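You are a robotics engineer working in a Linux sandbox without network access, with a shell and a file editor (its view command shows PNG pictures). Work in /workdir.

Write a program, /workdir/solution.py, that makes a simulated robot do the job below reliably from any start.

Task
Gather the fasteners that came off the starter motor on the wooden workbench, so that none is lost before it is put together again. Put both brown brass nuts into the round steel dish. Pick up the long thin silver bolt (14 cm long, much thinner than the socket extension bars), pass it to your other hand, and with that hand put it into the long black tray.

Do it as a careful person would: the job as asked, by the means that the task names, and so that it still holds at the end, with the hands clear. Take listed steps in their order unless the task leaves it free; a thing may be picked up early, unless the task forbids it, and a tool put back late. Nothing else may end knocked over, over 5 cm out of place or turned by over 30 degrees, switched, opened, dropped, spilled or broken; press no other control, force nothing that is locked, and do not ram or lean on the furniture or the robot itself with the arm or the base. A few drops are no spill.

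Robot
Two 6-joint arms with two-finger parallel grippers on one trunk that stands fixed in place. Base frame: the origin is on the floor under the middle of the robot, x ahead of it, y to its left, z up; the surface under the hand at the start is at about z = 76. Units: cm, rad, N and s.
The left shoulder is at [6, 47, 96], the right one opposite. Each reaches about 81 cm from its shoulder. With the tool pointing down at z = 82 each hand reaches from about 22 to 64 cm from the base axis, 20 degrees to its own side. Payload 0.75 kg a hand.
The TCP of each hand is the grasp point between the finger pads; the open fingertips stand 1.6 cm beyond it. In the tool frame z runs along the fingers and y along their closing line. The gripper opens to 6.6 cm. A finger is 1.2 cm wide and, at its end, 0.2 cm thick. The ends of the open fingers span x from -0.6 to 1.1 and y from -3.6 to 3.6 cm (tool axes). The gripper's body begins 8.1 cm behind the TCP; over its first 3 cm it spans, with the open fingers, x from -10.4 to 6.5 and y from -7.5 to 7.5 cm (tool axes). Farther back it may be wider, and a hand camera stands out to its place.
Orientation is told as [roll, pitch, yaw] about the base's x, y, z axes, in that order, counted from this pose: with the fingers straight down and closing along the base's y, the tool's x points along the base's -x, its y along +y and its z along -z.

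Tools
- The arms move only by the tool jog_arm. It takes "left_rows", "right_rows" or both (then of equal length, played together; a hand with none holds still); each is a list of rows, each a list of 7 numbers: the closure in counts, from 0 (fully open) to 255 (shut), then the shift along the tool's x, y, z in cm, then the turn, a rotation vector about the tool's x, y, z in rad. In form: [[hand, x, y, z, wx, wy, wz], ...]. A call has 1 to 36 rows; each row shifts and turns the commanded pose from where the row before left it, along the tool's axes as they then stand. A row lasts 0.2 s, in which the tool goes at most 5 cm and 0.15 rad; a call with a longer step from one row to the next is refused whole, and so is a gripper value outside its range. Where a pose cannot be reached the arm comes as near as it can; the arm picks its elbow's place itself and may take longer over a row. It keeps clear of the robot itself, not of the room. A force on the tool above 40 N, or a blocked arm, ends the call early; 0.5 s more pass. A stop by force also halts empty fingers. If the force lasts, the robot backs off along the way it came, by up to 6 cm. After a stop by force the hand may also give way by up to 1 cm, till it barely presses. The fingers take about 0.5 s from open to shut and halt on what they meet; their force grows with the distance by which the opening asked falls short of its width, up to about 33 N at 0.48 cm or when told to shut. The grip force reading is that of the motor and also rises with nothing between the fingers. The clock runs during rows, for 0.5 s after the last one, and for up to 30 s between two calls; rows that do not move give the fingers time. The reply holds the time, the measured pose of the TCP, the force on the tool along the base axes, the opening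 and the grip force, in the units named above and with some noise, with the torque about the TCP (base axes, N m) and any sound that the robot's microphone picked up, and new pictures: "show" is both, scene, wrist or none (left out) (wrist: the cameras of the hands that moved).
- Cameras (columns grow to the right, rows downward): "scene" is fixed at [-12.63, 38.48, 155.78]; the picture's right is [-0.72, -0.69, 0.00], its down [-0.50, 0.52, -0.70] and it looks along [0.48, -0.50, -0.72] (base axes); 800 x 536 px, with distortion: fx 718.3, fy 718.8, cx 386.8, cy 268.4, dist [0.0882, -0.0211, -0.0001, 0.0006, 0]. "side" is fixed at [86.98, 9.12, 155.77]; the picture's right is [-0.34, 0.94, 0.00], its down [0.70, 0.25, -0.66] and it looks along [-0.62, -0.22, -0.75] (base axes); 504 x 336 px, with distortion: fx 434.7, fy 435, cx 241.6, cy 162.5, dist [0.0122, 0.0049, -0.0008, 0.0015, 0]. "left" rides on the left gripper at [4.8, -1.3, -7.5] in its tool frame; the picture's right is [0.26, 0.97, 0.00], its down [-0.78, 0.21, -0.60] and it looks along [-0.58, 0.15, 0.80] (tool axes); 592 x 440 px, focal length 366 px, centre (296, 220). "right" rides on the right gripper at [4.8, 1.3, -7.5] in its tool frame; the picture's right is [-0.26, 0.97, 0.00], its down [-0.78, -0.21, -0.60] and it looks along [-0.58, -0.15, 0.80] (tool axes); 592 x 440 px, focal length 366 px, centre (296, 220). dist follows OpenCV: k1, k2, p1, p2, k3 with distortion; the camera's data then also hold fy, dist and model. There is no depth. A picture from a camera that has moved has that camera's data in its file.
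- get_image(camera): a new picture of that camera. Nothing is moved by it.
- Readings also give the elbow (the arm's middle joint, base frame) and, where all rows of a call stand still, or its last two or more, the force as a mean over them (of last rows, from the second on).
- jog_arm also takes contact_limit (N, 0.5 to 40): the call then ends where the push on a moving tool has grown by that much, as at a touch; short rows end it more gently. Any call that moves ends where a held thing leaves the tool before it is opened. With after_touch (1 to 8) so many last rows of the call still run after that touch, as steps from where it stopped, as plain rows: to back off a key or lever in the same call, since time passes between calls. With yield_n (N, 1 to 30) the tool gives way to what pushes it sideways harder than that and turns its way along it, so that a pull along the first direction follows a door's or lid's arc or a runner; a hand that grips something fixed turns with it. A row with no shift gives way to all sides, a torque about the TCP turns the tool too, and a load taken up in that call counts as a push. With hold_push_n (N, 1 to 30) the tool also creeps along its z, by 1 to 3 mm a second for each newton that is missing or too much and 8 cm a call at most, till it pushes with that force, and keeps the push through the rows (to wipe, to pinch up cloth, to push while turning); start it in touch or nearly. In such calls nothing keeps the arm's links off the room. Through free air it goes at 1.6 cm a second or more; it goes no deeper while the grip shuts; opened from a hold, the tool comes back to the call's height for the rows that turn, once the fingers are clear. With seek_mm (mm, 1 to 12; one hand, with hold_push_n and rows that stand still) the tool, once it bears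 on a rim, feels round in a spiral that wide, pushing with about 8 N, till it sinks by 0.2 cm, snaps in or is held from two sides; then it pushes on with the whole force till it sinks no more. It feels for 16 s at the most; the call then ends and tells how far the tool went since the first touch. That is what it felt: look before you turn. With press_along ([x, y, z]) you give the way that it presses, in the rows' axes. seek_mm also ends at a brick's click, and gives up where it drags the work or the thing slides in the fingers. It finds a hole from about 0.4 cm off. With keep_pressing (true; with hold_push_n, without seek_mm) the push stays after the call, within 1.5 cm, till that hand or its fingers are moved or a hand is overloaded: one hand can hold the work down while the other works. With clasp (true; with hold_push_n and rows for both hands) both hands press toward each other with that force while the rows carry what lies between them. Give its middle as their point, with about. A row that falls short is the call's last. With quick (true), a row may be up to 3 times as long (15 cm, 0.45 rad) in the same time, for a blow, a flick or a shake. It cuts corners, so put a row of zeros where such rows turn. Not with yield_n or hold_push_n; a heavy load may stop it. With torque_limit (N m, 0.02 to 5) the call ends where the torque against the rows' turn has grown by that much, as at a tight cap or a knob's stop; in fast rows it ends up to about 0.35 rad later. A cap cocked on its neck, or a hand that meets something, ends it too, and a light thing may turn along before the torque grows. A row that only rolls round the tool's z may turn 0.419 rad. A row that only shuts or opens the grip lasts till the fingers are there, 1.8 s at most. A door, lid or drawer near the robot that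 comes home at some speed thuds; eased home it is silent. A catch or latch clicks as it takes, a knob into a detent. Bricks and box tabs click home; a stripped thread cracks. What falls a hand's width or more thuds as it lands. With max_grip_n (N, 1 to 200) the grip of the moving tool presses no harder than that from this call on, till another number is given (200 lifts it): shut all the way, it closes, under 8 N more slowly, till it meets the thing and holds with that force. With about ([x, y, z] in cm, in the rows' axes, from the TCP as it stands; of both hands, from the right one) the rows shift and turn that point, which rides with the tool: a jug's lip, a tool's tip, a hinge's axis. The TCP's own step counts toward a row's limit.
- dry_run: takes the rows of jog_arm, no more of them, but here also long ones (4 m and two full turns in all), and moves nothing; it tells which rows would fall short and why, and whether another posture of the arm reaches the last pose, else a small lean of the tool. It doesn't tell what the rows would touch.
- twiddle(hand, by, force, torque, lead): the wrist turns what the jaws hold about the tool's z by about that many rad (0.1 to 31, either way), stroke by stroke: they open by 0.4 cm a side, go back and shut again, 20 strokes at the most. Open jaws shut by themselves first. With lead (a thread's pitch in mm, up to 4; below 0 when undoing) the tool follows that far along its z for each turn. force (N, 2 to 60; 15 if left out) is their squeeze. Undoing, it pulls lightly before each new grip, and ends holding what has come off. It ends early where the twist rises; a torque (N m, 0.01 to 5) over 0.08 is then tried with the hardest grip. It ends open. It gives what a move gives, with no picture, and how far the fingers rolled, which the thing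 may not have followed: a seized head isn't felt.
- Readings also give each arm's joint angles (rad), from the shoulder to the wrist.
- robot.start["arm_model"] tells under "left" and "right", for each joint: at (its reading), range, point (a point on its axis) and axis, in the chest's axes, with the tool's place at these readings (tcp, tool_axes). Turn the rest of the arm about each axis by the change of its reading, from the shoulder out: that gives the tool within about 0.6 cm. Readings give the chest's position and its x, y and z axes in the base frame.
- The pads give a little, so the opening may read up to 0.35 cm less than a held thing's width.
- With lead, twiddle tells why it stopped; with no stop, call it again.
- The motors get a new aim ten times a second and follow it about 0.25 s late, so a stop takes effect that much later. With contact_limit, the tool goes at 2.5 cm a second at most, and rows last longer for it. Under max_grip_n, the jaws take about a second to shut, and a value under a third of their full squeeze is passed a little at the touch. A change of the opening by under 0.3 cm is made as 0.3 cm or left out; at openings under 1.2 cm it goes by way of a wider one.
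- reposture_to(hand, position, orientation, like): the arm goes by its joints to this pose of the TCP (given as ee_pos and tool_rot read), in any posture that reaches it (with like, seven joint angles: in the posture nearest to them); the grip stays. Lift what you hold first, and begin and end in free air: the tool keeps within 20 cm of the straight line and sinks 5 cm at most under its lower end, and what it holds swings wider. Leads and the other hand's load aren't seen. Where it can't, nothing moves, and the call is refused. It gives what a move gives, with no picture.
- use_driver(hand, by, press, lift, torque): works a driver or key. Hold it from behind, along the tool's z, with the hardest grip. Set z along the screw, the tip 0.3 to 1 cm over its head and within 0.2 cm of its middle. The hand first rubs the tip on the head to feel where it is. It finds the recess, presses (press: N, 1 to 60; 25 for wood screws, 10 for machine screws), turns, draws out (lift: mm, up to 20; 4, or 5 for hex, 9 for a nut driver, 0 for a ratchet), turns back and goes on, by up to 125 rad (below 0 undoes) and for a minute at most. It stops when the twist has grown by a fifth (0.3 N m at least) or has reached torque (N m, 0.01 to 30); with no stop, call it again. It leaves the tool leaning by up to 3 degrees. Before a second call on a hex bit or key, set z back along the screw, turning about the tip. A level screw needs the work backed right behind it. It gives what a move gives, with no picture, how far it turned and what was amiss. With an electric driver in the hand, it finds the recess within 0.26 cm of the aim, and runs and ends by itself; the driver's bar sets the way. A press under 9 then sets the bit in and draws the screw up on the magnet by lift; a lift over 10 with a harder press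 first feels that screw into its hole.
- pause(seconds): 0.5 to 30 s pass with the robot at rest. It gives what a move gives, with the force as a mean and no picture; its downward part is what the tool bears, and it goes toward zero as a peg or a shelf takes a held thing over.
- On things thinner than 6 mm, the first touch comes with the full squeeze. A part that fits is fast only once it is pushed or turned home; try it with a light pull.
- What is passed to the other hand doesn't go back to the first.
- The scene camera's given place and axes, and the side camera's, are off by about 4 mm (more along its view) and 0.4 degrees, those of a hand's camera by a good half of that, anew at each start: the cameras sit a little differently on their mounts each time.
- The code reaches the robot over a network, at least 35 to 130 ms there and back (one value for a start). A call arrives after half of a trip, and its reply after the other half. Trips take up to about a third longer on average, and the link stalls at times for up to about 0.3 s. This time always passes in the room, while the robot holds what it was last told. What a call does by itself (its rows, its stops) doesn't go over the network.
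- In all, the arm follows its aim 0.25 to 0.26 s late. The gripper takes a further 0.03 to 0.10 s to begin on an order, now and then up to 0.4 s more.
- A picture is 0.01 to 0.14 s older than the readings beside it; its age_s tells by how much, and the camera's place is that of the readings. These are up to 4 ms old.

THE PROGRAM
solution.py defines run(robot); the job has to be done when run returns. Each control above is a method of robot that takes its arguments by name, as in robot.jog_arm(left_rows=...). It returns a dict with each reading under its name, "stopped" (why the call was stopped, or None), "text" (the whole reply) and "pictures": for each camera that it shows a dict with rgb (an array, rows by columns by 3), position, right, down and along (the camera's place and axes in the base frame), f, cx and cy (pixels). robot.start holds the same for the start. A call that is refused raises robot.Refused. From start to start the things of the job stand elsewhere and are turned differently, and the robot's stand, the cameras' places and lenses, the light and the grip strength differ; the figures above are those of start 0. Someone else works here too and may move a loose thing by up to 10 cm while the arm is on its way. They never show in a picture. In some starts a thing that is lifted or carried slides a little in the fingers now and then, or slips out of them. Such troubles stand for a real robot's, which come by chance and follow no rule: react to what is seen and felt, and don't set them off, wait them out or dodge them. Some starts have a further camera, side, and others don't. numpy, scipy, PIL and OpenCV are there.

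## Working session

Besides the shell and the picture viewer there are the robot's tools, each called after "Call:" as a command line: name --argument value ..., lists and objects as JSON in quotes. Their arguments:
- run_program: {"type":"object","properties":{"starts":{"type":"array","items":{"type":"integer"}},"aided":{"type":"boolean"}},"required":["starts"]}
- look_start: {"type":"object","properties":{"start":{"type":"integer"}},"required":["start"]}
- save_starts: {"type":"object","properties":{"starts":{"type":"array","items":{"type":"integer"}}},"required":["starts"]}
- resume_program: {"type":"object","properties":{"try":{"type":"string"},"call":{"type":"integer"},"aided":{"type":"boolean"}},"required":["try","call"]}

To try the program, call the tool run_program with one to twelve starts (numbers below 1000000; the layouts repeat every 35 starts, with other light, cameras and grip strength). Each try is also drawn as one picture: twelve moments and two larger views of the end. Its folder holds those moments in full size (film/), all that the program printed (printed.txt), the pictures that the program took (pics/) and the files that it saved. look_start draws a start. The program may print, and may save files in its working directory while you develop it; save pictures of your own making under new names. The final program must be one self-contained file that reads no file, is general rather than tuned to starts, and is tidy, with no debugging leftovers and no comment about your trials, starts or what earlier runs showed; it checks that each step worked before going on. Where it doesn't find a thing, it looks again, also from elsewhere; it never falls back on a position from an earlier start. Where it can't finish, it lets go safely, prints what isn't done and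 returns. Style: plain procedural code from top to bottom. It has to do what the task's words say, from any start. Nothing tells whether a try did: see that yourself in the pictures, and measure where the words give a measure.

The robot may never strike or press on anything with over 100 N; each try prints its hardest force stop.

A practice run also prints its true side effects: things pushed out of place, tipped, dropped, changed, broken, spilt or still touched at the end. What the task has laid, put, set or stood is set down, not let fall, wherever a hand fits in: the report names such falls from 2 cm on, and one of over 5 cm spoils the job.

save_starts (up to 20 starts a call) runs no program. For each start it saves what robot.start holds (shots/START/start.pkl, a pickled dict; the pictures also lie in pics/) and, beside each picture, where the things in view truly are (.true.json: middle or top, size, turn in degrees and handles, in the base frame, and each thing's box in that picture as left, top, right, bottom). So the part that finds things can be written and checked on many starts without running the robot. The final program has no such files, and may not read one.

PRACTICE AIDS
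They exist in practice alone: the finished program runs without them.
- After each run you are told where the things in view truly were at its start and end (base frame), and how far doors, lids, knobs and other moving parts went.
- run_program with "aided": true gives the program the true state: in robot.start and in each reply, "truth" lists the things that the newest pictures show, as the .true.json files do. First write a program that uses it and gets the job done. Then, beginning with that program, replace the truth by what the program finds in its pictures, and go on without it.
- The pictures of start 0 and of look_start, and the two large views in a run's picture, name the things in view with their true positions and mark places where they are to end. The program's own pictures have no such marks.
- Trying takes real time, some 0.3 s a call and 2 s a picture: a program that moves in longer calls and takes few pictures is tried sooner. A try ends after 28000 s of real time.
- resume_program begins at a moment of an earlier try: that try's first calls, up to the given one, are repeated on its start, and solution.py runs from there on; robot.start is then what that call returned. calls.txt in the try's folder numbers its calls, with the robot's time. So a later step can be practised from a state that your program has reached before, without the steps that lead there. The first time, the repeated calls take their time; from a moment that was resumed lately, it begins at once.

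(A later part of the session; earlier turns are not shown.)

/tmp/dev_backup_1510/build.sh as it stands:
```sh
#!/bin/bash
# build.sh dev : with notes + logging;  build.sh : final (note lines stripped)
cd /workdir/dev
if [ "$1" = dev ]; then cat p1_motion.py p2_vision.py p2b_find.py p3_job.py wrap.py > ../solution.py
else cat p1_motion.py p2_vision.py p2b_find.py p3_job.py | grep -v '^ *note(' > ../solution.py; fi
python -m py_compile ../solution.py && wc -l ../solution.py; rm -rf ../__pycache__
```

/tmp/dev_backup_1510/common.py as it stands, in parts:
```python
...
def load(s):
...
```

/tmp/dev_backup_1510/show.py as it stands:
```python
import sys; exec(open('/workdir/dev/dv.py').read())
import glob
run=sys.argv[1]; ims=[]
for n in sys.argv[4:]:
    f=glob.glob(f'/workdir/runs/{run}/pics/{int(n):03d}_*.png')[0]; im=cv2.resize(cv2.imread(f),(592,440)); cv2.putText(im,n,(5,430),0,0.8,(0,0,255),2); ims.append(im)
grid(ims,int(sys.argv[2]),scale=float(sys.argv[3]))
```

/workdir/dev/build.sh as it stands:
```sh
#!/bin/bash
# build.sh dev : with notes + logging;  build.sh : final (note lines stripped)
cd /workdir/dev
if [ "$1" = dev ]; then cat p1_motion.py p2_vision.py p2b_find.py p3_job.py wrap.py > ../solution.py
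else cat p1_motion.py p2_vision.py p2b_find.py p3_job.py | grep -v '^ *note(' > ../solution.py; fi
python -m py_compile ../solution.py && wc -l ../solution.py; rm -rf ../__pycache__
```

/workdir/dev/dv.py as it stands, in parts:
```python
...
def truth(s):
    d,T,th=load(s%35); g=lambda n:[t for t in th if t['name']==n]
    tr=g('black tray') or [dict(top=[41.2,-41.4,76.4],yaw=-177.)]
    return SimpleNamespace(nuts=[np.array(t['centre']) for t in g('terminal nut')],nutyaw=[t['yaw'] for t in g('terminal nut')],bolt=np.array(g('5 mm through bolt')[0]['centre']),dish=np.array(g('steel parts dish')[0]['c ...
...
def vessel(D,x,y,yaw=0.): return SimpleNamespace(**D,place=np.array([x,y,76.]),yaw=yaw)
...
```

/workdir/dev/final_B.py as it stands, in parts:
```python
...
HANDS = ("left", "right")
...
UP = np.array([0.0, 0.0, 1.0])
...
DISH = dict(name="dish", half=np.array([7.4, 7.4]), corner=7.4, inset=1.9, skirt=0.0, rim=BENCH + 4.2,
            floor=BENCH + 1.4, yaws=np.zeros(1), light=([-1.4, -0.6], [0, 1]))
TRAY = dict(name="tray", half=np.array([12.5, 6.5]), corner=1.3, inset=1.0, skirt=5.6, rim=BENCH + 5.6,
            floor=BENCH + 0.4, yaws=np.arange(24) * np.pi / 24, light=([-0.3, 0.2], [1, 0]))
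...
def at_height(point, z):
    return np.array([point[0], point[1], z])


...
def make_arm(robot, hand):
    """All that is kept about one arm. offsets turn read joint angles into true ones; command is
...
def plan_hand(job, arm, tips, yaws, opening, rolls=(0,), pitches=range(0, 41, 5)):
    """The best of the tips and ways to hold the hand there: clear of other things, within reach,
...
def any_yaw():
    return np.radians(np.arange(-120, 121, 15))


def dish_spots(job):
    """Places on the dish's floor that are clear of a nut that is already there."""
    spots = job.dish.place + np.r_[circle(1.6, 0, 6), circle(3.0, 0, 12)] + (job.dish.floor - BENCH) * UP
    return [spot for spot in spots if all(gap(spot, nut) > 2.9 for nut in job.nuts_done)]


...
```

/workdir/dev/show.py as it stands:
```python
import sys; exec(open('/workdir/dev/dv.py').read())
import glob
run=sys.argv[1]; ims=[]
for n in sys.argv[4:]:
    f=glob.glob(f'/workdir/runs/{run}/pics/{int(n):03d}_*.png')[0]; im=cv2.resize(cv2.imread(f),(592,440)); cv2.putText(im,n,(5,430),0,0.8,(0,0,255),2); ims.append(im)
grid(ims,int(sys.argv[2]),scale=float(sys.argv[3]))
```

View /workdir/runs/023_start969352/film.png

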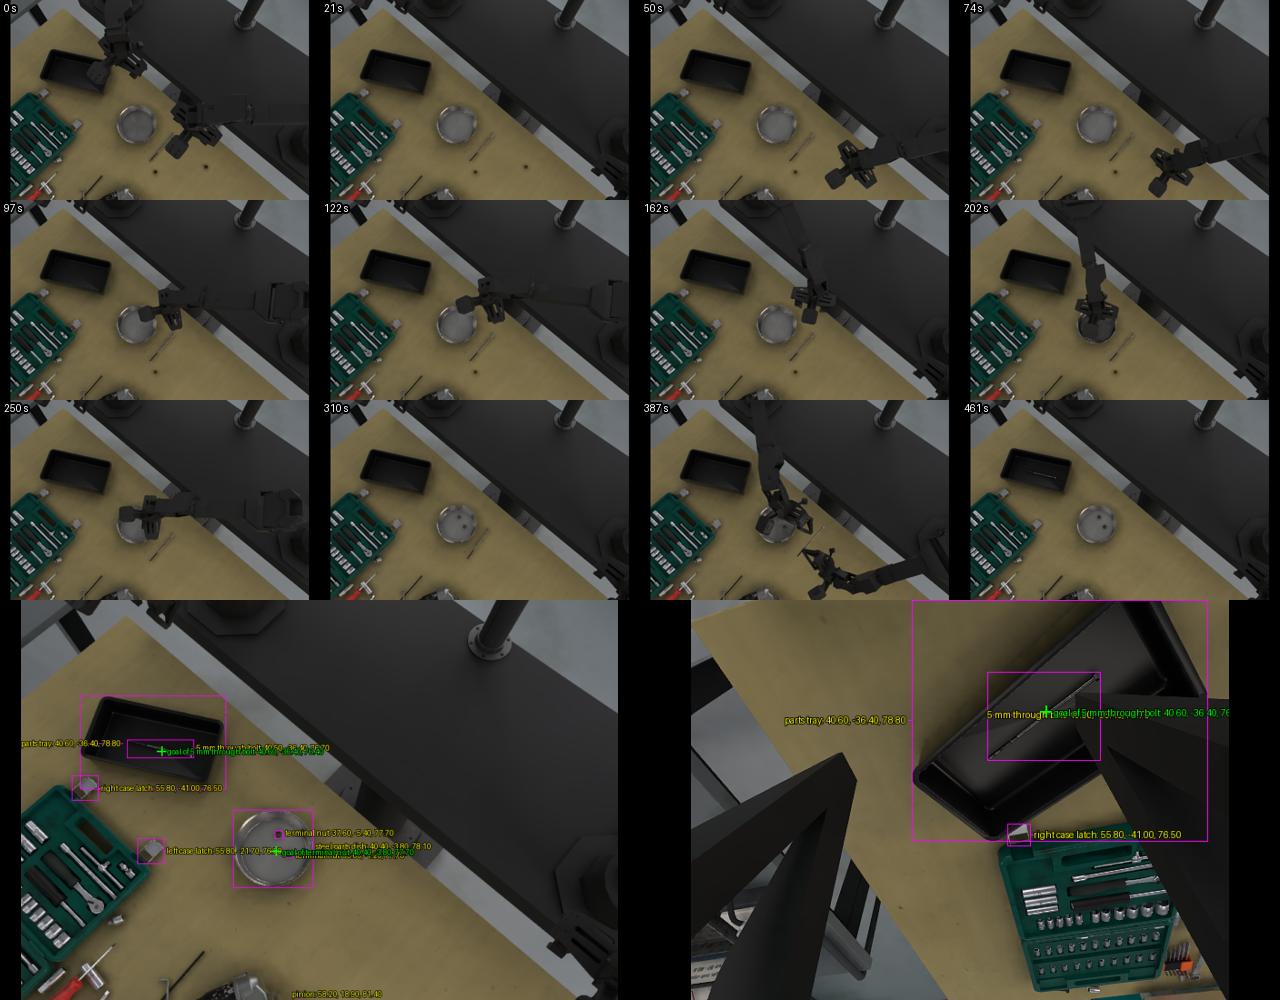

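```bash
cd /workdir && sed -n '28,125p' runs/023_start969352/calls.txt | tr '\n' ';' | sed 's/ jog_arm//g'; echo; ls runs/023_start969352/pics | grep png | tr '\n' ' '; echo; cat runs/023_start969352/pics/0[0-9][0-9]_left.json | head -c 900; echo; python3 - <<'EOF'
import json,glob
for f in sorted(glob.glob('/workdir/runs/023_start969352/pics/*.json')):
    j=json.load(open(f)); c=j.get('camera',j)
    print(f.split('/')[-1][:-5],[round(x,1) for x in c['position']],end=' | ')
EOF
```

```text
28 48.6 s;29 50.3 s;30 51.7 s;31 52.9 s;32 53.7 s;33 54.9 s;34 56.0 s;35 57.2 s;36 58.4 s;37 59.6 s;38 60.8 s;39 62.0 s;40 63.2 s;41 64.4 s;42 65.6 s;43 66.8 s;44 68.0 s;45 69.2 s;46 70.4 s;47 71.6 s;48 72.8 s;49 74.0 s;50 75.2 s;51 76.4 s;52 77.6 s;53 78.3 s;54 79.3 s;55 80.3 s;56 81.3 s;57 82.7 s;58 84.2 s reposture_to;59 86.0 s;60 88.8 s;61 90.2 s;62 91.0 s;63 92.2 s;64 93.4 s;65 94.6 s;66 95.8 s;67 97.1 s;68 98.3 s;69 99.5 s;70 100.7 s;71 101.9 s;72 103.0 s;73 104.2 s;74 105.4 s;75 106.8 s;76 108.0 s;77 109.3 s;78 110.5 s;79 111.7 s;80 112.9 s;81 114.5 s;82 115.3 s reposture_to;83 117.1 s;84 118.7 s;85 119.5 s;86 120.3 s;87 121.7 s;88 124.5 s;89 125.3 s reposture_to;90 126.9 s;91 127.7 s;92 129.5 s;93 130.3 s;94 131.9 s;95 132.7 s;96 136.6 s;97 137.3 s;98 140.8 s;99 141.6 s reposture_to;100 142.4 s;101 143.2 s;102 145.0 s;103 145.8 s;104 147.6 s;105 148.4 s;106 150.3 s;107 151.1 s;108 153.7 s;109 154.5 s;110 160.3 s;111 161.5 s;112 162.3 s;113 164.0 s;114 164.8 s;115 165.7 s;116 166.5 s;117 167.7 s;118 168.8 s;119 170.0 s;120 171.2 s;121 172.4 s;122 173.6 s;123 174.8 s;124 176.0 s;125 177.2 s;
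000_left.png 000_right.png 000_scene.png 000_side.png 006_left.png 008_left.png 011_left.png 013_left.png 019_right.png 021_right.png 024_right.png 026_right.png 029_right.png 035_left.png 065_left.png 104_left.png 111_left.png 114_left.png 116_left.png 119_left.png 123_right.png 126_right.png 128_right.png 130_right.png 133_right.png 136_right.png 154_right.png 160_right.png 186_right.png 191_left.png 209_left.png 214_left.png 234_left.png 237_left.png 258_left.png 273_left.png 275_left.png 277_left.png 279_left.png 284_right.png 286_right.png 288_right.png 290_right.png 292_right.png 295_right.png 300_left.png 317_left.png 327_right.png 331_right.png 343_right.png 372_right.png 376_right.png 
{"position": [28.11, 12.17, 106.31], "right": [-0.255, 0.9668, 0.0114], "down": [0.7805, 0.1989, 0.5925], "along": [0.5706, 0.16, -0.8054], "f": 366.3, "cx": 296.0, "cy": 220.0, "age_s": 0.017}{"position": [22.82, 28.78, 110.39], "right": [-0.2589, 0.9658, -0.014], "down": [0.7687, 0.2148, 0.6024], "along": [0.5849, 0.1452, -0.798], "f": 366.3, "cx": 296.0, "cy": 220.0, "age_s": 0.039}{"position": [24.33, 12.78, 112.63], "right": [-0.2531, 0.967, 0.0284], "down": [0.8494, 0.2082, 0.4849], "along": [0.463, 0.1469, -0.8741], "f": 366.3, "cx": 296.0, "cy": 220.0, "age_s": 0.045}{"position": [23.3, -1.03, 108.05], "right": [-0.4205, 0.9073, -0.0062], "down": [0.7282, 0.3415, 0.5942], "along": [0.5413, 0.2453, -0.8043], "f": 366.3, "cx": 296.0, "cy": 220.0, "age_s": 0.019}{"position": [35.08, 30.29, 108.48], "right": [0.7698, 0.6382, 0.0017], "down": [0.5081, -0.6145, 0.6036], "along": [0.386
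000_left [28.1, 12.2, 106.3] | 000_right [28.3, -11.7, 111.7] | 000_scene [53.8, 17.0, 179.8] | 000_side [106.5, 11.6, 142.9] | 006_left [22.8, 28.8, 110.4] | 008_left [24.3, 12.8, 112.6] | 011_left [23.3, -1.0, 108.0] | 013_left [35.1, 30.3, 108.5] | 019_right [22.9, -40.7, 110.3] | 021_right [24.3, -22.8, 112.8] | 024_right [23.0, -2.8, 109.2] | 026_right [23.5, 1.0, 103.4] | 029_right [33.1, -16.3, 106.1] | 035_left [29.8, 26.0, 92.8] | 065_left [29.9, 24.4, 84.8] | 104_left [25.2, 4.1, 96.0] | 111_left [23.4, 29.1, 109.9] | 114_left [24.7, 12.9, 112.1] | 116_left [23.6, -0.9, 107.6] | 119_left [35.5, 30.6, 108.5] | 123_right [23.4, -40.9, 109.9] | 126_right [24.7, -22.6, 112.2] | 128_right [23.4, -2.4, 108.7] | 130_right [24.0, 1.2, 103.0] | 133_right [33.5, -16.2, 105.7] | 136_right [22.5, 1.0, 91.5] | 154_right [23.8, 1.7, 84.2] | 160_right [33.2, -7.5, 92.2] | 186_right [33.1, -6.0, 97.3] | 191_left [42.3, 13.7, 92.2] | 209_left [43.0, 13.0, 84.5] | 214_left [32.3, 3.7, 90.9] | 234_left [31.1, 4.5, 95.5] | 237_left [31.5, 8.1, 92.6] | 258_left [31.3, 7.5, 84.7] | 273_left [23.3, 29.2, 109.9] | 275_left [24.8, 12.9, 112.1] | 277_left [23.5, -1.0, 107.6] | 279_left [35.5, 30.6, 108.5] | 284_right [23.4, -41.0, 109.9] | 286_right [24.7, -22.6, 112.2] | 288_right [23.4, -2.5, 108.7] | 290_right [24.0, 1.1, 102.9] | 292_right [33.4, -16.2, 105.7] | 295_right [28.8, -2.4, 103.8] | 300_left [31.6, 4.8, 92.5] | 317_left [38.9, 5.2, 84.3] | 327_right [32.2, 2.7, 96.9] | 331_right [32.4, 0.0, 94.9] | 343_right [44.7, -42.8, 96.8] | 372_right [39.5, -31.3, 96.4] | 376_right [28.9, -2.4, 103.9] | 
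```

```bash
cd /workdir && python3 dev/show.py 023_start969352 3 0.8 35 65 104 116 133 136 && python3 - <<'EOF'
import cv2,numpy as np
ims=[cv2.imread(f'/workdir/runs/023_start969352/film/{n}.png') for n in ('04_97s','05_122s')]
print(ims[0].shape)
ims=[cv2.convertScaleAbs(cv2.resize(i[200:460,230:560],None,fx=2,fy=2),alpha=1.7) for i in ims]
cv2.imwrite('/workdir/dev/b.png',np.hstack(ims))
EOF
cat dev/wrap.py; cat dev/sum.sh; grep -n "note(" dev/p*.py | cut -c1-200
```

```text
(400, 640, 3)


# ---- development only: record every reply
import pickle as _pickle, traceback as _tb, zlib as _z
_LOG = []
_OUT = open('out.txt', 'w')
def _fmt(x):
    if isinstance(x, (bool, np.bool_, str, int, Exception)) or x is None: return str(x)
    if isinstance(x, (float, np.floating)): return f'{x:.2f}'
    if isinstance(x, SimpleNamespace): return '{' + ' '.join(k + '=' + _fmt(v) for k, v in vars(x).items()) + '}'
    if isinstance(x, (list, tuple, np.ndarray)): return '[' + ' '.join(_fmt(v) for v in x) + ']'
    return str(x)
def note(*a): print(len(_LOG) - 1, *map(_fmt, a), file=_OUT, flush=True)
class _Rec:
    def __init__(s, r): s.r = r; s.start = r.start; s.Refused = r.Refused; _LOG.append(('start', {}, r.start))
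    def __getattr__(s, n):
        f = getattr(s.r, n)
        def g(**kw):
            out = f(**kw)
            o = dict(out); o['pictures'] = {k: {**p, 'rgb': None} for k, p in out.get('pictures', {}).items()}
            _LOG.append((n, kw, o)); return out
        return g
_run, _cal, _CAL = run, calibrate, {}
def calibrate(arms, *a):
    _cal(arms, *a)
    for arm in arms: _CAL[arm.hand] = (arm.offsets, arm.camera_place); note('cal', arm.hand, np.degrees(arm.offsets))
def run(robot):
    np.set_printoptions(precision=2, suppress=True, linewidth=200)
    try: _run(_Rec(robot))
    except Exception: print(_tb.format_exc()[-900:])
    _pickle.dump((_LOG, _CAL), open('log.pkl', 'wb'))
#!/bin/bash
for r in "$@"; do echo == $r; grep -v -E " (cal|nut|set|held|creep|down|confirm) " $r/out.txt | cut -c1-150 | sed 's/ 76.00//g; s/ 76.30//g; s/; the commanded.*//'; done
dev/p1_motion.py:281:        note("  creep", here - place, arm.reply[arm.hand + "_wrist_force"])
dev/p1_motion.py:284:            note("down", here - place)
dev/p3_job.py:123:        note("survey", "dish", job.dish.place, "tray", job.tray.place, job.tray.yaw, "nuts", job.nuts, "in", job.nuts_done, "bolt", job.bolt, job.bolt_done)
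dev/p3_job.py:146:                note("confirm", vessel.name, fit, vessel.place)
dev/p3_job.py:153:        note("scan", vessel.name, fit)
dev/p3_job.py:281:    note("nut", nut, "plan", plan.cost, np.degrees(plan.yaw), plan.pitch)
dev/p3_job.py:288:        note("touch", foot[2], "off", (place - foot) @ about_z(plan.yaw))
dev/p3_job.py:292:    note("grip", arm.opening)
dev/p3_job.py:310:    note("put_nut", arm.hand, job.nuts[index], pick.cost, place.cost)
dev/p3_job.py:323:    note("place", place.cost, place.tip, np.degrees(place.yaw), place.pitch)
dev/p3_job.py:349:        note("seen", job.bolt.mean(axis=0) - middle, rod.true, rod.length)
dev/p3_job.py:359:    note("bolt", job.bolt.ravel(), "plan", plan.cost, plan.tip, np.degrees(plan.yaw), plan.pitch, plan.axes[2, 1])
dev/p3_job.py:367:    note("grip", arm.opening, pose(arm)[0] - plan.tip)
dev/p3_job.py:385:        note("held", [(rod.ends.ravel(), rod.true) for rod in rods])
dev/p3_job.py:414:    note("pass", held, point, along, left.ahead, len(ends))
dev/p3_job.py:421:    note("pass at", (point - pose(right)[0]) @ axes)
dev/p3_job.py:423:    note("grip", right.opening)
dev/p3_job.py:470:        note("empty", arm.hand, plan.cost, plan.tip)
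dev/p3_job.py:517:            note("TROUBLE", trouble)
```

View /workdir/dev/a.png

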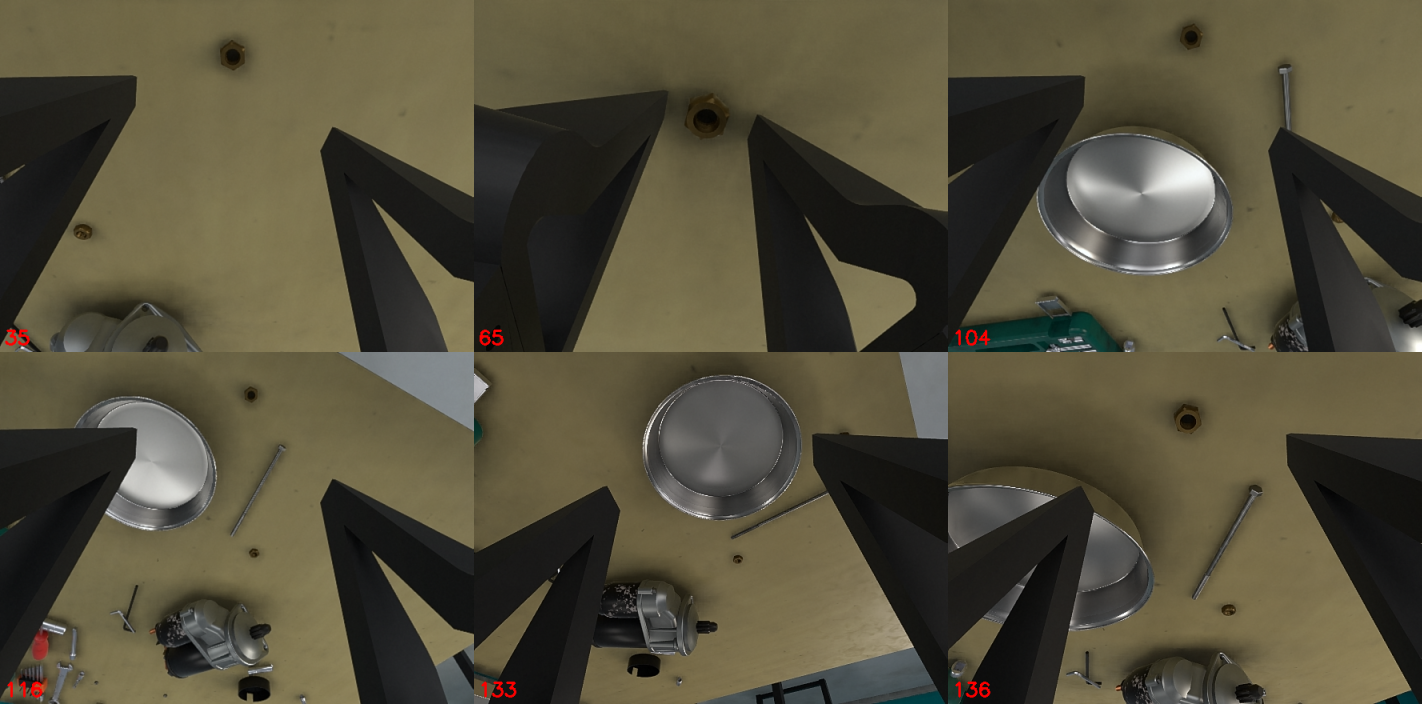

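View /workdir/dev/b.png

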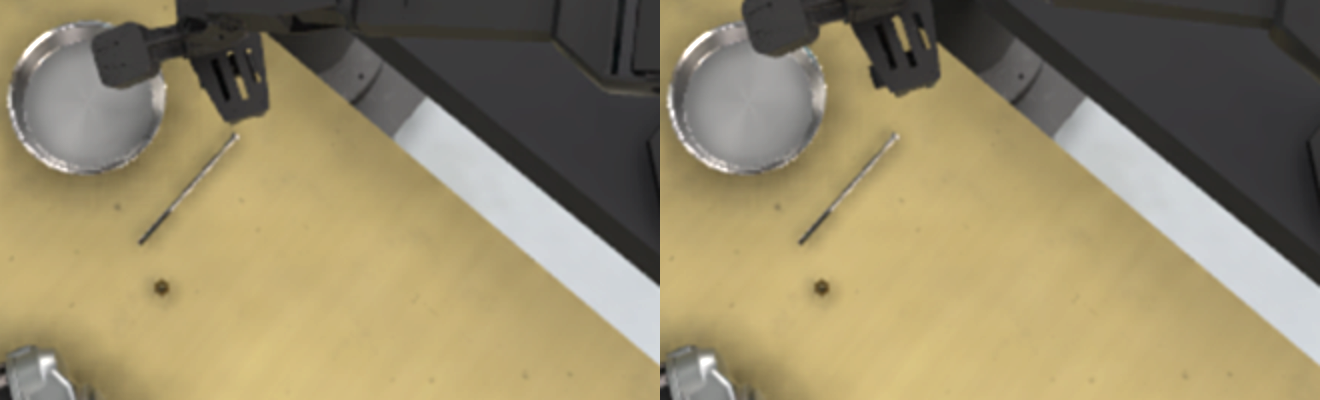

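```bash
cd /workdir && for r in 964360 214982 485842 602052; do echo == $r; python3 - <<EOF
import json,glob
out=[]
for f in sorted(glob.glob('/workdir/runs/023_start$r/pics/*.json')):
    j=json.load(open(f)); c=j.get('camera',j)
    if c['position'][2]<100: out.append(f.split('/')[-1][:5]+str([round(x) for x in c['position']]).replace(' ',''))
    elif not out or out[-1]!='..': out.append('..')
print(' '.join(out))
EOF
done
```

```text
== 964360
.. 035_l[36,23,93] 059_l[36,25,85] 065_l[36,6,91] 068_l[40,4,91] 070_l[42,4,91] 092_l[36,7,97] 096_l[46,29,93] 117_l[45,29,85] 123_l[34,4,91] 143_l[32,2,96] 146_l[40,14,93] 166_l[40,13,86] .. 207_l[26,7,93] 226_l[26,7,86] .. 268_l[25,4,93] 285_l[26,3,86] .. 327_l[25,7,93] 346_l[25,7,86] 356_r[33,7,98] 360_r[34,5,96] 372_r[38,-33,98] 405_r[31,-23,97] ..
== 214982
.. 034_l[35,21,93] 058_l[35,21,85] 088_l[25,1,96] 095_r[25,-1,93] 114_r[25,0,85] 120_r[30,-21,93] 146_r[36,-20,97] 152_l[43,14,92] 170_l[46,16,84] 195_l[26,1,97] 202_r[25,-1,92] 219_r[25,-1,85] 225_r[30,-21,93] 255_r[31,-21,98] 261_l[32,3,93] 279_l[32,3,85] .. 319_l[30,5,93] 338_l[30,5,85] 348_r[32,-7,98] 352_r[32,-10,95] 364_r[49,-41,97] 394_r[36,-40,96] ..
== 485842
.. 034_l[23,8,93] 057_l[24,8,85] 063_l[29,1,91] 092_l[27,1,97] 098_r[40,-9,90] 117_r[41,-6,83] 123_r[29,-10,93] 153_r[28,-7,97] 158_l[37,5,91] 177_l[38,3,84] .. 221_l[37,3,92] 237_l[39,2,85] 247_r[33,0,98] 251_r[32,-3,95] 265_r[46,-34,97] 295_r[35,-39,96] ..
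== 602052
.. 033_r[27,2,86] 050_r[30,8,81] 067_r[30,7,80] .. 109_l[42,12,93] 128_l[42,11,85] 133_l[37,0,89] 152_l[34,1,93] 156_l[33,17,93] 178_l[33,16,85] 184_l[36,1,88] 202_l[35,0,90] 206_l[29,-2,92] 223_l[31,-1,86] .. 262_l[30,2,93] 278_l[30,2,86] 288_r[35,-6,98] 292_r[35,-8,95] 304_r[49,-41,97] 333_r[38,-38,96] ..
```

```bash
cd /workdir && python3 dev/show.py 023_start964360 4 0.62 146 166 207 226 268 285 327 346 && cp dev/a.png dev/b.png && python3 dev/show.py 023_start214982 4 0.62 261 279 319 338 && cp dev/a.png dev/c1.png && python3 dev/show.py 023_start602052 4 0.62 33 50 67 223 && python3 - <<'EOF'
import cv2,numpy as np
cv2.imwrite('/workdir/dev/a.png',np.vstack([cv2.imread(f'/workdir/dev/{n}.png') for n in('b','c1','a')]))
EOF
```

```text
(no output)
```

View /workdir/dev/a.png

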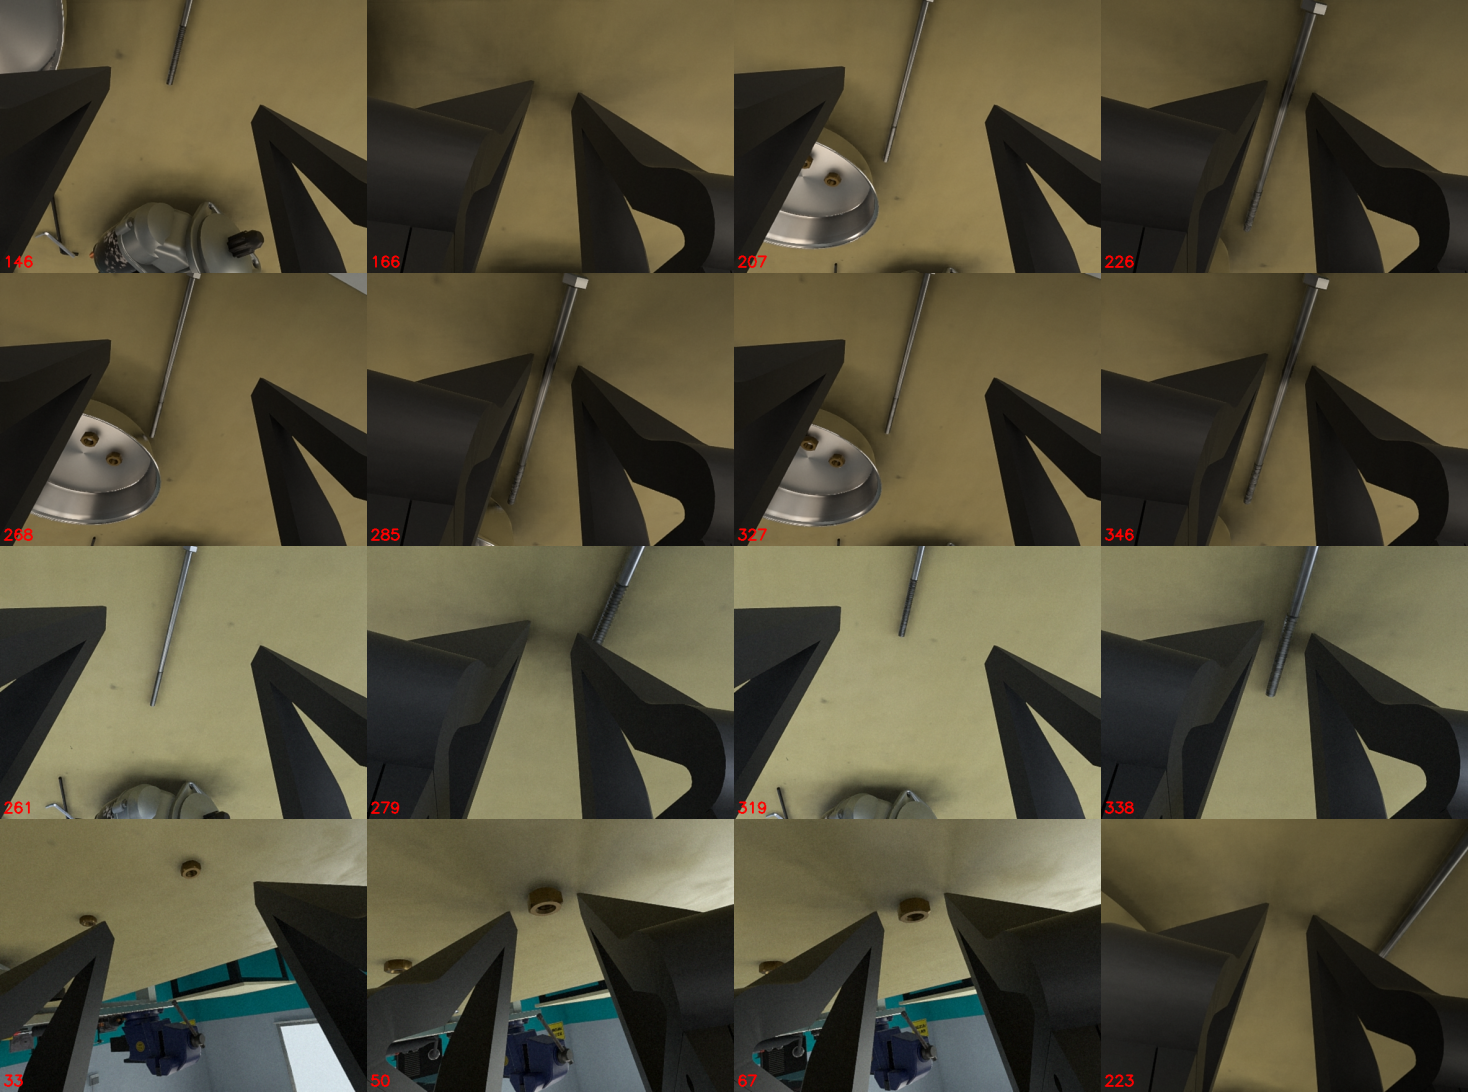

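```bash
cd /workdir && dev/build.sh dev
cat > dev/t16.py <<'EOF'
# which hand / lean is chosen for each nut, from the true layouts
exec(open('/workdir/dev/dv.py').read())
import sys
W=float(sys.argv[1])
d,_,_=load(0); rb=SimpleNamespace(start=d); arms=[make_arm(rb,h) for h in HANDS]
for s in range(35):
    t=truth(s)
    job=SimpleNamespace(arms=arms,dish=vessel(DISH,*t.dish[:2]),tray=vessel(TRAY,*t.tray[:2],np.radians(t.trayyaw)),nuts=[at_height(n,76.3) for n in t.nuts],nuts_done=[],bolt=t.bolt+np.array([[-7,0,0],[7,0,0]]),clutter=np.zeros((90,224),bool))
    places=[plan_hand(job,a,dish_spots(job),any_yaw(),2.6) for a in arms]
    o=f'{s} place '+' '.join(f"{a.hand[0]}{p.cost:.0f}/{getattr(p,'pitch','-')}" for a,p in zip(arms,places))
    for n in job.nuts:
        picks=[plan_hand(job,a,[n-0.3*UP],any_yaw(),3.0) for a in arms]
        c=[int(np.argmin([w*k.cost+min(p.cost,20) for k,p in zip(picks,places)])) for w in (1,W)]
        o+=' | '+' '.join(f"{a.hand[0]}{p.cost:.0f}/{getattr(p,'pitch','-')}" for a,p in zip(arms,picks))+' ->'+''.join('LR'[i] for i in c)
    print(o)
EOF
python3 dev/t16.py 2
```

```text
1189 ../solution.py
0 place l0/10 r0/0 | l0/0 r8/30 ->LL | l0/0 rinf/- ->LL
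1 place l6/30 r0/0 | l0/0 r12/40 ->LL | l0/5 r9/40 ->LL
2 place l4/20 r0/0 | l0/0 rinf/- ->LL | l0/5 rinf/- ->LL
3 place l0/10 r3/20 | l0/0 r2/20 ->LL | l0/0 rinf/- ->LL
4 place l5/30 r0/0 | l2/20 r10/40 ->LL | l0/0 r2/20 ->RR
5 place l1/10 r1/15 | l0/0 rinf/- ->LL | l0/0 rinf/- ->LL
6 place l0/0 r0/5 | l0/0 rinf/- ->LL | l0/0 rinf/- ->LL
7 place l1/10 r0/0 | l0/0 r1/15 ->LL | l5/30 r2/20 ->RR
8 place l1/10 r2/15 | l0/0 rinf/- ->LL | l0/0 rinf/- ->LL
9 place l3/20 r0/0 | l0/10 rinf/- ->LL | l0/5 r9/40 ->LL
10 place l1/15 r1/10 | l0/0 rinf/- ->LL | l0/0 rinf/- ->LL
11 place l0/5 r1/10 | l0/0 rinf/- ->LL | l0/5 rinf/- ->LL
12 place l48/40 r0/0 | l0/0 rinf/- ->LL | l0/10 rinf/- ->LL
13 place l5/30 r0/0 | l0/10 rinf/- ->LL | l0/5 rinf/- ->LL
14 place l5/30 r1/10 | l1/0 r6/30 ->LL | l0/0 rinf/- ->LL
15 place linf/- r0/0 | l3/25 r0/0 ->RR | l2/20 r2/20 ->RR
16 place l3/20 r0/0 | l0/0 r11/40 ->LL | l0/5 rinf/- ->LL
17 place l11/35 r0/0 | l0/0 r8/40 ->RL | l0/0 rinf/- ->LL
18 place l0/5 r0/0 | l0/0 rinf/- ->LL | l0/5 rinf/- ->LL
19 place l0/0 r0/0 | l0/0 rinf/- ->LL | l0/5 rinf/- ->LL
20 place l0/5 r2/15 | l0/0 r2/20 ->LL | l0/0 rinf/- ->LL
21 place l11/35 r0/0 | l0/0 r5/30 ->RR | l0/0 r9/40 ->RL
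22 place l2/20 r0/10 | l0/0 r2/20 ->LL | l0/0 rinf/- ->LL
23 place l3/20 r0/0 | l0/0 rinf/- ->LL | l0/0 r11/40 ->LL
24 place l5/30 r2/15 | l0/10 rinf/- ->LL | l0/0 rinf/- ->LL
25 place l4/30 r0/0 | l0/0 r1/10 ->RR | l0/0 rinf/- ->LL
26 place l48/40 r0/0 | l0/0 r7/35 ->RR | l3/25 r2/15 ->RR
27 place l1/15 r0/0 | l0/0 rinf/- ->LL | l0/5 rinf/- ->LL
28 place l4/20 r0/0 | l0/0 r0/10 ->RR | l0/0 rinf/- ->LL
29 place l7/30 r0/0 | l0/0 r4/25 ->RL | l0/10 rinf/- ->LL
30 place l0/0 r1/10 | l0/0 rinf/- ->LL | l0/0 rinf/- ->LL
31 place l0/0 r0/5 | l0/0 rinf/- ->LL | l0/0 rinf/- ->LL
32 place l0/5 r1/10 | l0/0 rinf/- ->LL | l0/0 rinf/- ->LL
33 place l5/30 r0/5 | l0/0 r9/40 ->LL | l0/0 rinf/- ->LL
34 place l0/5 r1/10 | l0/0 r13/40 ->LL | l0/10 rinf/- ->LL
```

Call:
run_program --starts '[969352,602052]'

```text
start 969352: the program ran to its end; ended at 346 s after 255 calls; force stops 0; side effects: none; picture: runs/024_start969352/film.png
truly, at the start (base frame, cm): terminal nut middle [34.4, 25.9, 76.3], turned 123.0 degrees; steel parts dish middle [40.5, -3.7, 78.1], turned -162.0 degrees; terminal nut middle [48.5, 13.2, 76.3], turned 166.0 degrees; 5 mm through bolt middle [40.0, 9.0, 76.3], turned -90.0 degrees; black tray top [41.0, -36.2, 76.4], turned 119.0 degrees; pinion middle [58.2, 18.9, 81.4], turned to 0.0 degrees (shut 0.0, open 360.0); parts tray middle [41.0, -36.2, 78.8], turned 119.0 degrees; left case latch middle [55.8, -21.7, 76.5], turned to 0.0 degrees (shut -90.0, open 0.0); starter motor middle [67.7, 12.6, 79.6], turned -117.0 degrees; swivel adapter middle [62.0, -20.6, 78.0], turned -180.0 degrees; swivel block middle [62.0, -21.5, 78.0], turned to -0.0 degrees (shut -40.0, open 40.0); swivel adapter's drive middle [62.0, -22.5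, 78.0], turned to 0.0 degrees (shut -40.0, open 40.0); tee bar head middle [64.5, -25.4, 77.9], slid to -0.0 (shut -4.9, open 4.9); sliding tee bar middle [64.8, -25.4, 78.0], turned -180.0 degrees
truly, at the end (base frame, cm): terminal nut middle [39.1, -0.9, 77.7], turned 75.0 degrees; steel parts dish middle [40.5, -3.7, 78.1], turned -162.0 degrees; terminal nut middle [43.2, -2.1, 77.7], turned 137.0 degrees; 5 mm through bolt middle [40.9, -36.0, 76.7], turned 28.0 degrees; black tray top [41.0, -36.2, 76.4], turned 119.0 degrees; parts tray middle [41.0, -36.2, 78.8], turned 119.0 degrees; right case latch middle [55.8, -41.0, 76.5], turned to 0.0 degrees (shut -90.0, open 0.0); left case latch middle [55.8, -21.7, 76.5], turned to 0.0 degrees (shut -90.0, open 0.0); pinion middle [58.2, 18.9, 81.4], turned to 0.0 degrees (shut 0.0, open 360.0)
truly, parts that move: pinion turns from 0 (shut) to 360 (open) degrees: 0 at the start, 0 to 0 on the way, 0 at the end; left case latch turns from -90 (shut) to 0 (open) degrees: 0 at the start, 0 to 0 on the way, 0 at the end; swivel block turns from -40 (shut) to 40 (open) degrees: -0 at the start, -0 to -0 on the way, -0 at the end; swivel adapter's drive turns from -40 (shut) to 40 (open) degrees: 0 at the start, 0 to 0 on the way, 0 at the end; tee bar head slides from -49 (shut) to 49 (open) mm: -0 at the start, -0 to -0 on the way, -0 at the end; right case latch turns from -90 (shut) to 0 (open) degrees: 0 at the start, 0 to 0 on the way, 0 at the end; ratchet reversing lever turns from -25 (shut) to 0 (open) degrees: -25 at the start, -25 to -25 on the way, -25 at the end
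Starting over: the bolt isn't in the left hand
Done: both nuts are in the dish and the bolt is in the tray.

start 602052: the program ran to its end; ended at 300 s after 211 calls; force stops 0; side effects: terminal nut was let fall 5 cm into its place; picture: runs/024_start602052/film.png
truly, at the start (base frame, cm): terminal nut middle [35.3, 14.3, 76.3], turned -84.0 degrees; steel parts dish middle [43.2, -12.3, 78.1], turned -102.0 degrees; terminal nut middle [46.0, 12.0, 76.3], turned -4.0 degrees; 5 mm through bolt middle [40.0, -1.0, 76.3], turned -90.0 degrees; black tray top [40.1, -39.2, 76.4], turned 175.0 degrees; parts tray middle [40.1, -39.2, 78.8], turned 175.0 degrees; left case latch middle [55.8, -31.7, 76.5], turned to 0.0 degrees (shut -90.0, open 0.0); pinion middle [58.2, 8.9, 81.4], turned to 0.0 degrees (shut 0.0, open 360.0); swivel adapter middle [62.0, -30.6, 78.0], turned -180.0 degrees; pinion shaft middle [59.6, 8.2, 81.2], slid to -0.0 (shut 0.0, open 1.1); swivel block middle [62.0, -31.5, 78.0], turned to -0.0 degrees (shut -40.0, open 40.0); swivel adapter's drive middle [62.0, -32.5, 78.0], turned to 0.0 degrees (shut -40.0, open 40.0); tee bar head middle [64.5, -35.4, 77.9], slid to -0.0 (shut -4.9, open 4.9); sliding tee bar middle [64.8, -35.4, 78.0], turned 180.0 degrees; drive adapter middle [69.7, -26.5, 76.9], turned -112.0 degrees; starter motor middle [67.7, 2.6, 79.6], turned -117.0 degrees
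truly, at the end (base frame, cm): terminal nut middle [43.4, -16.2, 77.7], turned 118.0 degrees; steel parts dish middle [43.2, -12.3, 78.1], turned -102.0 degrees; terminal nut middle [42.5, -11.5, 77.7], turned -61.0 degrees; 5 mm through bolt middle [40.3, -39.9, 76.7], turned 84.0 degrees; black tray top [40.1, -39.7, 76.4], turned 175.0 degrees; parts tray middle [40.1, -39.7, 78.8], turned 175.0 degrees; right case latch middle [55.8, -51.0, 76.5], turned to 0.0 degrees (shut -90.0, open 0.0); left case latch middle [55.8, -31.7, 76.5], turned to 0.0 degrees (shut -90.0, open 0.0); swivel adapter's drive middle [62.0, -32.5, 78.0], turned to 0.0 degrees (shut -40.0, open 40.0); swivel block middle [62.0, -31.5, 78.0], turned to -0.0 degrees (shut -40.0, open 40.0); swivel adapter middle [62.0, -30.6, 78.0], turned -180.0 degrees
truly, parts that move: left case latch turns from -90 (shut) to 0 (open) degrees: 0 at the start, 0 to 0 on the way, 0 at the end; pinion turns from 0 (shut) to 360 (open) degrees: 0 at the start, 0 to 0 on the way, 0 at the end; pinion shaft slides from 0 (shut) to 11 (open) mm: -0 at the start, -0 to -0 on the way, -0 at the end; swivel block turns from -40 (shut) to 40 (open) degrees: -0 at the start, -0 to -0 on the way, -0 at the end; swivel adapter's drive turns from -40 (shut) to 40 (open) degrees: 0 at the start, 0 to 0 on the way, 0 at the end; tee bar head slides from -49 (shut) to 49 (open) mm: -0 at the start, -0 to -0 on the way, -0 at the end; right case latch turns from -90 (shut) to 0 (open) degrees: 0 at the start, 0 to 0 on the way, 0 at the end; ratchet reversing lever turns from -25 (shut) to 0 (open) degrees: -25 at the start, -25 to -25 on the way, -25 at the end
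Starting over: stopped in row 3 (right hand): the held thing left the tool; the commanded pose is now the measured one
Done: both nuts are in the dish and the bolt is in the tray.
```

```bash
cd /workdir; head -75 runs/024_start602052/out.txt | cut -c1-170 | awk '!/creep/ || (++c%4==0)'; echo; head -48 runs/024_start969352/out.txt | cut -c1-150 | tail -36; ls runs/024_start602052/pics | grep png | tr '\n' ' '
```

```text
23 cal left [-0.66 -0.26 0.23 2.89 1.11 -0.46]
23 cal right [1.31 -0.22 -0.06 -0.23 -1.20 -3.25]
23 survey dish [43.03 -11.73 76.00] tray [40.93 -39.50 76.00] -0.08 nuts [[34.93 14.61 76.30] [45.71 12.41 76.30]] in [] bolt [[32.90 -0.72 76.30] [46.90 -0.65 76.30]] Fa
23 put_nut right [34.93 14.61 76.30] 8.13 0.01
26 nut {place=[34.50 15.28 76.30] yaw=0.60 seen=1.00 contrast=0.75} plan 8.57 60.00 40
35   creep [-0.01 0.02 2.22] [4.40 7.70 5.60]
39   creep [-0.13 -0.13 0.31] [-9.80 -22.90 7.40]
39 down [-0.13 -0.13 0.31]
40 touch 76.31 off [-0.40 0.04 0.00]
46   creep [0.11 0.24 4.16] [4.60 8.10 4.60]
50   creep [-0.13 -0.04 1.05] [-0.20 -2.70 5.80]
53 down [-0.12 0.01 -0.02]
54 touch 76.29 off [0.02 -0.09 0.00]
55 grip 1.38
59 confirm dish {place=[42.73 -11.73 76.00] yaw=0.00 seen=0.25 contrast=0.88} [43.03 -11.73 76.00]
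59 place 0.01 [45.33 -13.23 77.40] 15.00 0
60 TROUBLE stopped in row 3 (right hand): the held thing left the tool; the commanded pose is now the measured one
90 survey dish [43.00 -11.77 76.00] tray [41.07 -39.43 76.00] 3.07 nuts [[45.69 12.40 76.30]] in [[43.30 -15.82 77.70]] bolt [[32.85 -0.70 76.30] [46.85 -0.58 76.30]] Fal
90 put_nut left [45.69 12.40 76.30] 0.02 9.44
95 nut {place=[45.67 12.31 76.30] yaw=-0.05 seen=1.00 contrast=0.95} plan 0.10 -2.92 0
100   creep [-0.11 0.28 3.68] [-5.70 5.40 4.70]
104   creep [0.09 -0.10 1.86] [-7.10 7.10 3.70]
108   creep [-0.03 -0.08 0.32] [1.40 -1.40 8.30]
110 down [-0.03 -0.09 0.30]
111 touch 76.30 off [-0.11 0.06 0.00]
112 grip 1.22
116 confirm dish {place=[42.87 -12.00 76.00] yaw=0.00 seen=0.34 contrast=0.82} [43.00 -11.77 76.00]
116 place 9.73 [42.07 -10.61 77.40] -60.00 30
121   creep [-0.13 0.07 2.40] [-15.60 25.10 4.10]
125   creep [0.09 -0.33 0.66] [-2.50 3.30 8.10]
126 down [0.07 -0.32 0.66]
135 seen [0.20 -0.09 0.00] [False True] 14.20
135 bolt [33.05 -0.79 76.30 47.05 -0.67 76.30] plan 1.38 [36.05 -0.77 76.00] 0.52 5 -0.14
142   creep [0.08 -0.00 2.79] [1.30 -2.50 5.20]
146   creep [-0.04 0.13 0.60] [-0.10 0.50 4.70]
149 down [-0.01 0.04 0.38]
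150 seen [-0.20 -0.03 0.00] [False False] 10.80
152 grip 0.31 [0.04 0.09 0.50]
159 held [[[34.81 2.06 85.25 43.21 2.14 85.25] [False True]]]

40   creep [0.06 0.02 2.48] [3.70 -1.30 6.30]
41   creep [0.03 0.02 2.26] [3.00 -1.30 6.40]
42   creep [-0.00 0.06 1.94] [4.00 -2.30 7.10]
43   creep [-0.06 0.01 1.65] [2.60 0.70 5.90]
44   creep [-0.06 0.03 1.41] [1.20 -0.10 5.70]
45   creep [-0.11 0.06 1.16] [-2.00 1.30 4.70]
46   creep [-0.18 0.12 0.76] [-6.50 4.30 5.40]
47   creep [-0.13 0.09 0.57] [-4.10 3.20 5.60]
48   creep [-0.09 0.05 0.27] [-4.30 3.50 5.60]
49   creep [-0.01 0.03 0.09] [-2.40 1.70 5.30]
50   creep [-0.02 0.02 0.04] [-4.80 2.30 10.60]
51   creep [-0.02 0.02 0.03] [-3.70 3.70 6.90]
51 down [-0.02 0.02 0.03]
52 touch 76.03 off [0.05 -0.13 0.00]
53 grip 1.21
57 confirm dish {place=[39.63 -3.93 76.00] yaw=0.00 seen=0.25 contrast=0.99} [39.53 -3.83 76.00]
57 place 1.09 [38.13 -1.34 77.40] -45.00 15
61   creep [-0.08 -0.10 3.87] [-11.90 18.90 2.00]
62   creep [0.09 -0.21 3.59] [-3.60 2.70 4.00]
63   creep [0.11 -0.17 3.18] [2.40 -4.70 4.80]
64   creep [0.08 -0.06 2.64] [1.30 -4.70 5.40]
65   creep [0.04 0.03 2.04] [1.10 -2.20 5.40]
66   creep [0.08 0.01 1.54] [1.30 -2.90 4.40]
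67   creep [0.12 0.03 0.97] [1.90 -4.00 4.60]
68   creep [0.06 0.10 0.38] [2.40 -1.80 5.30]
69   creep [0.13 0.06 0.01] [1.30 -1.20 7.70]
70   creep [0.14 0.05 0.01] [4.80 -6.40 7.50]
71   creep [0.14 0.05 0.01] [4.00 -4.80 7.30]
71 down [0.14 0.05 0.01]
76 put_nut left [47.76 12.92 76.30] 0.12 2.47
79 nut {place=[47.79 12.68 76.30] yaw=0.77 seen=1.00 contrast=0.86} plan 0.12 -15.65 5
84   creep [0.07 0.07 3.91] [-9.70 8.10 3.40]
85   creep [0.14 0.02 3.42] [-8.60 7.90 3.50]
86   creep [0.23 -0.10 3.18] [0.00 1.00 3.80]
87   creep [0.12 -0.07 2.77] [4.40 -2.60 5.00]
88   creep [0.02 0.00 2.32] [4.40 -3.50 5.10]
000_left.png 000_right.png 000_scene.png 000_side.png 006_left.png 008_left.png 011_left.png 013_left.png 019_right.png 021_right.png 024_right.png 026_right.png 029_right.png 033_right.png 050_right.png 067_right.png 073_right.png 086_left.png 089_left.png 091_left.png 094_left.png 099_right.png 101_right.png 103_right.png 106_right.png 108_right.png 111_right.png 117_left.png 135_left.png 141_left.png 158_left.png 162_left.png 179_left.png 189_right.png 193_right.png 207_right.png 237_right.png 241_right.png 
```

```bash
cd /workdir && cat > dev/t17.py <<'EOF'
# all nut grips in the dev logs: lean, offsets at the touch, opening, and what followed
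import glob,re
for f in sorted(glob.glob('/workdir/runs/01[2-9]_*/out.txt')+glob.glob('/workdir/runs/02*/out.txt')):
    L=open(f).read().split('\n')
    for i,l in enumerate(L):
        w=l.split()
        if len(w)>2 and w[1]=='nut':
            pitch=int(w[-1]); cost=float(w[-3]); t=[];g='-';after=''
            for m in L[i+1:]:
                v=m.split()
                if len(v)<2: continue
                if v[1]=='touch': t.append(' '.join(v[2:]))
                if v[1]=='grip' and g=='-': g=v[2]
                if v[1]=='TROUBLE': after=' '.join(v[2:12]); break
                if v[1] in('put_nut','bolt'): break
            if pitch>=15 or after: print(f.split('/')[-2],pitch,cost,t[-1:] ,len(t),g,after)
EOF
python3 dev/t17.py | sort -k2,2n
```

```text
Traceback (most recent call last):
  File "/workdir/dev/t17.py", line 8, in <module>
    pitch=int(w[-1]); cost=float(w[-3]); t=[];g='-';after=''
ValueError: invalid literal for int() with base 10: '0.00]'
```

```bash
cd /workdir && sed -i "s/if len(w)>2 and w\[1\]=='nut':/if len(w)>2 and w[1]=='nut' and 'plan' in w and w[-1].isdigit():/" dev/t17.py && python3 dev/t17.py | sort -k2,2n; python3 dev/show.py 024_start602052 3 0.8 50 67 73
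```

```text
016_start144 15 1.43 ['75.75 off [-0.05 -0.04 0.00]'] 2 1.23 
016_start144 20 2.28 ['76.17 off [0.02 0.17 0.00]'] 1 1.23 
019_start252 20 2.53 ['76.39 off [-0.22 0.14 0.00]'] 1 1.20 
019_start260 20 1.92 ['76.03 off [-0.10 0.00 0.00]'] 1 1.22 
019_start271 20 2.0 ['76.08 off [0.03 -0.06 0.00]'] 1 1.25 
019_start274 25 3.73 ['76.05 off [-0.22 -0.06 0.00]'] 1 1.20 
016_start154 30 5.81 ['76.04 off [0.02 0.08 0.00]'] 1 1.21 
019_start271 35 7.82 ['76.06 off [-0.09 0.10 0.00]'] 1 1.25 
015_start106 40 9.64 ['76.48 off [0.01 -0.03 0.00]'] 2 1.18 
024_start602052 40 8.57 ['76.29 off [0.02 -0.09 0.00]'] 2 1.38 stopped in row 3 (right hand): the held thing left
```

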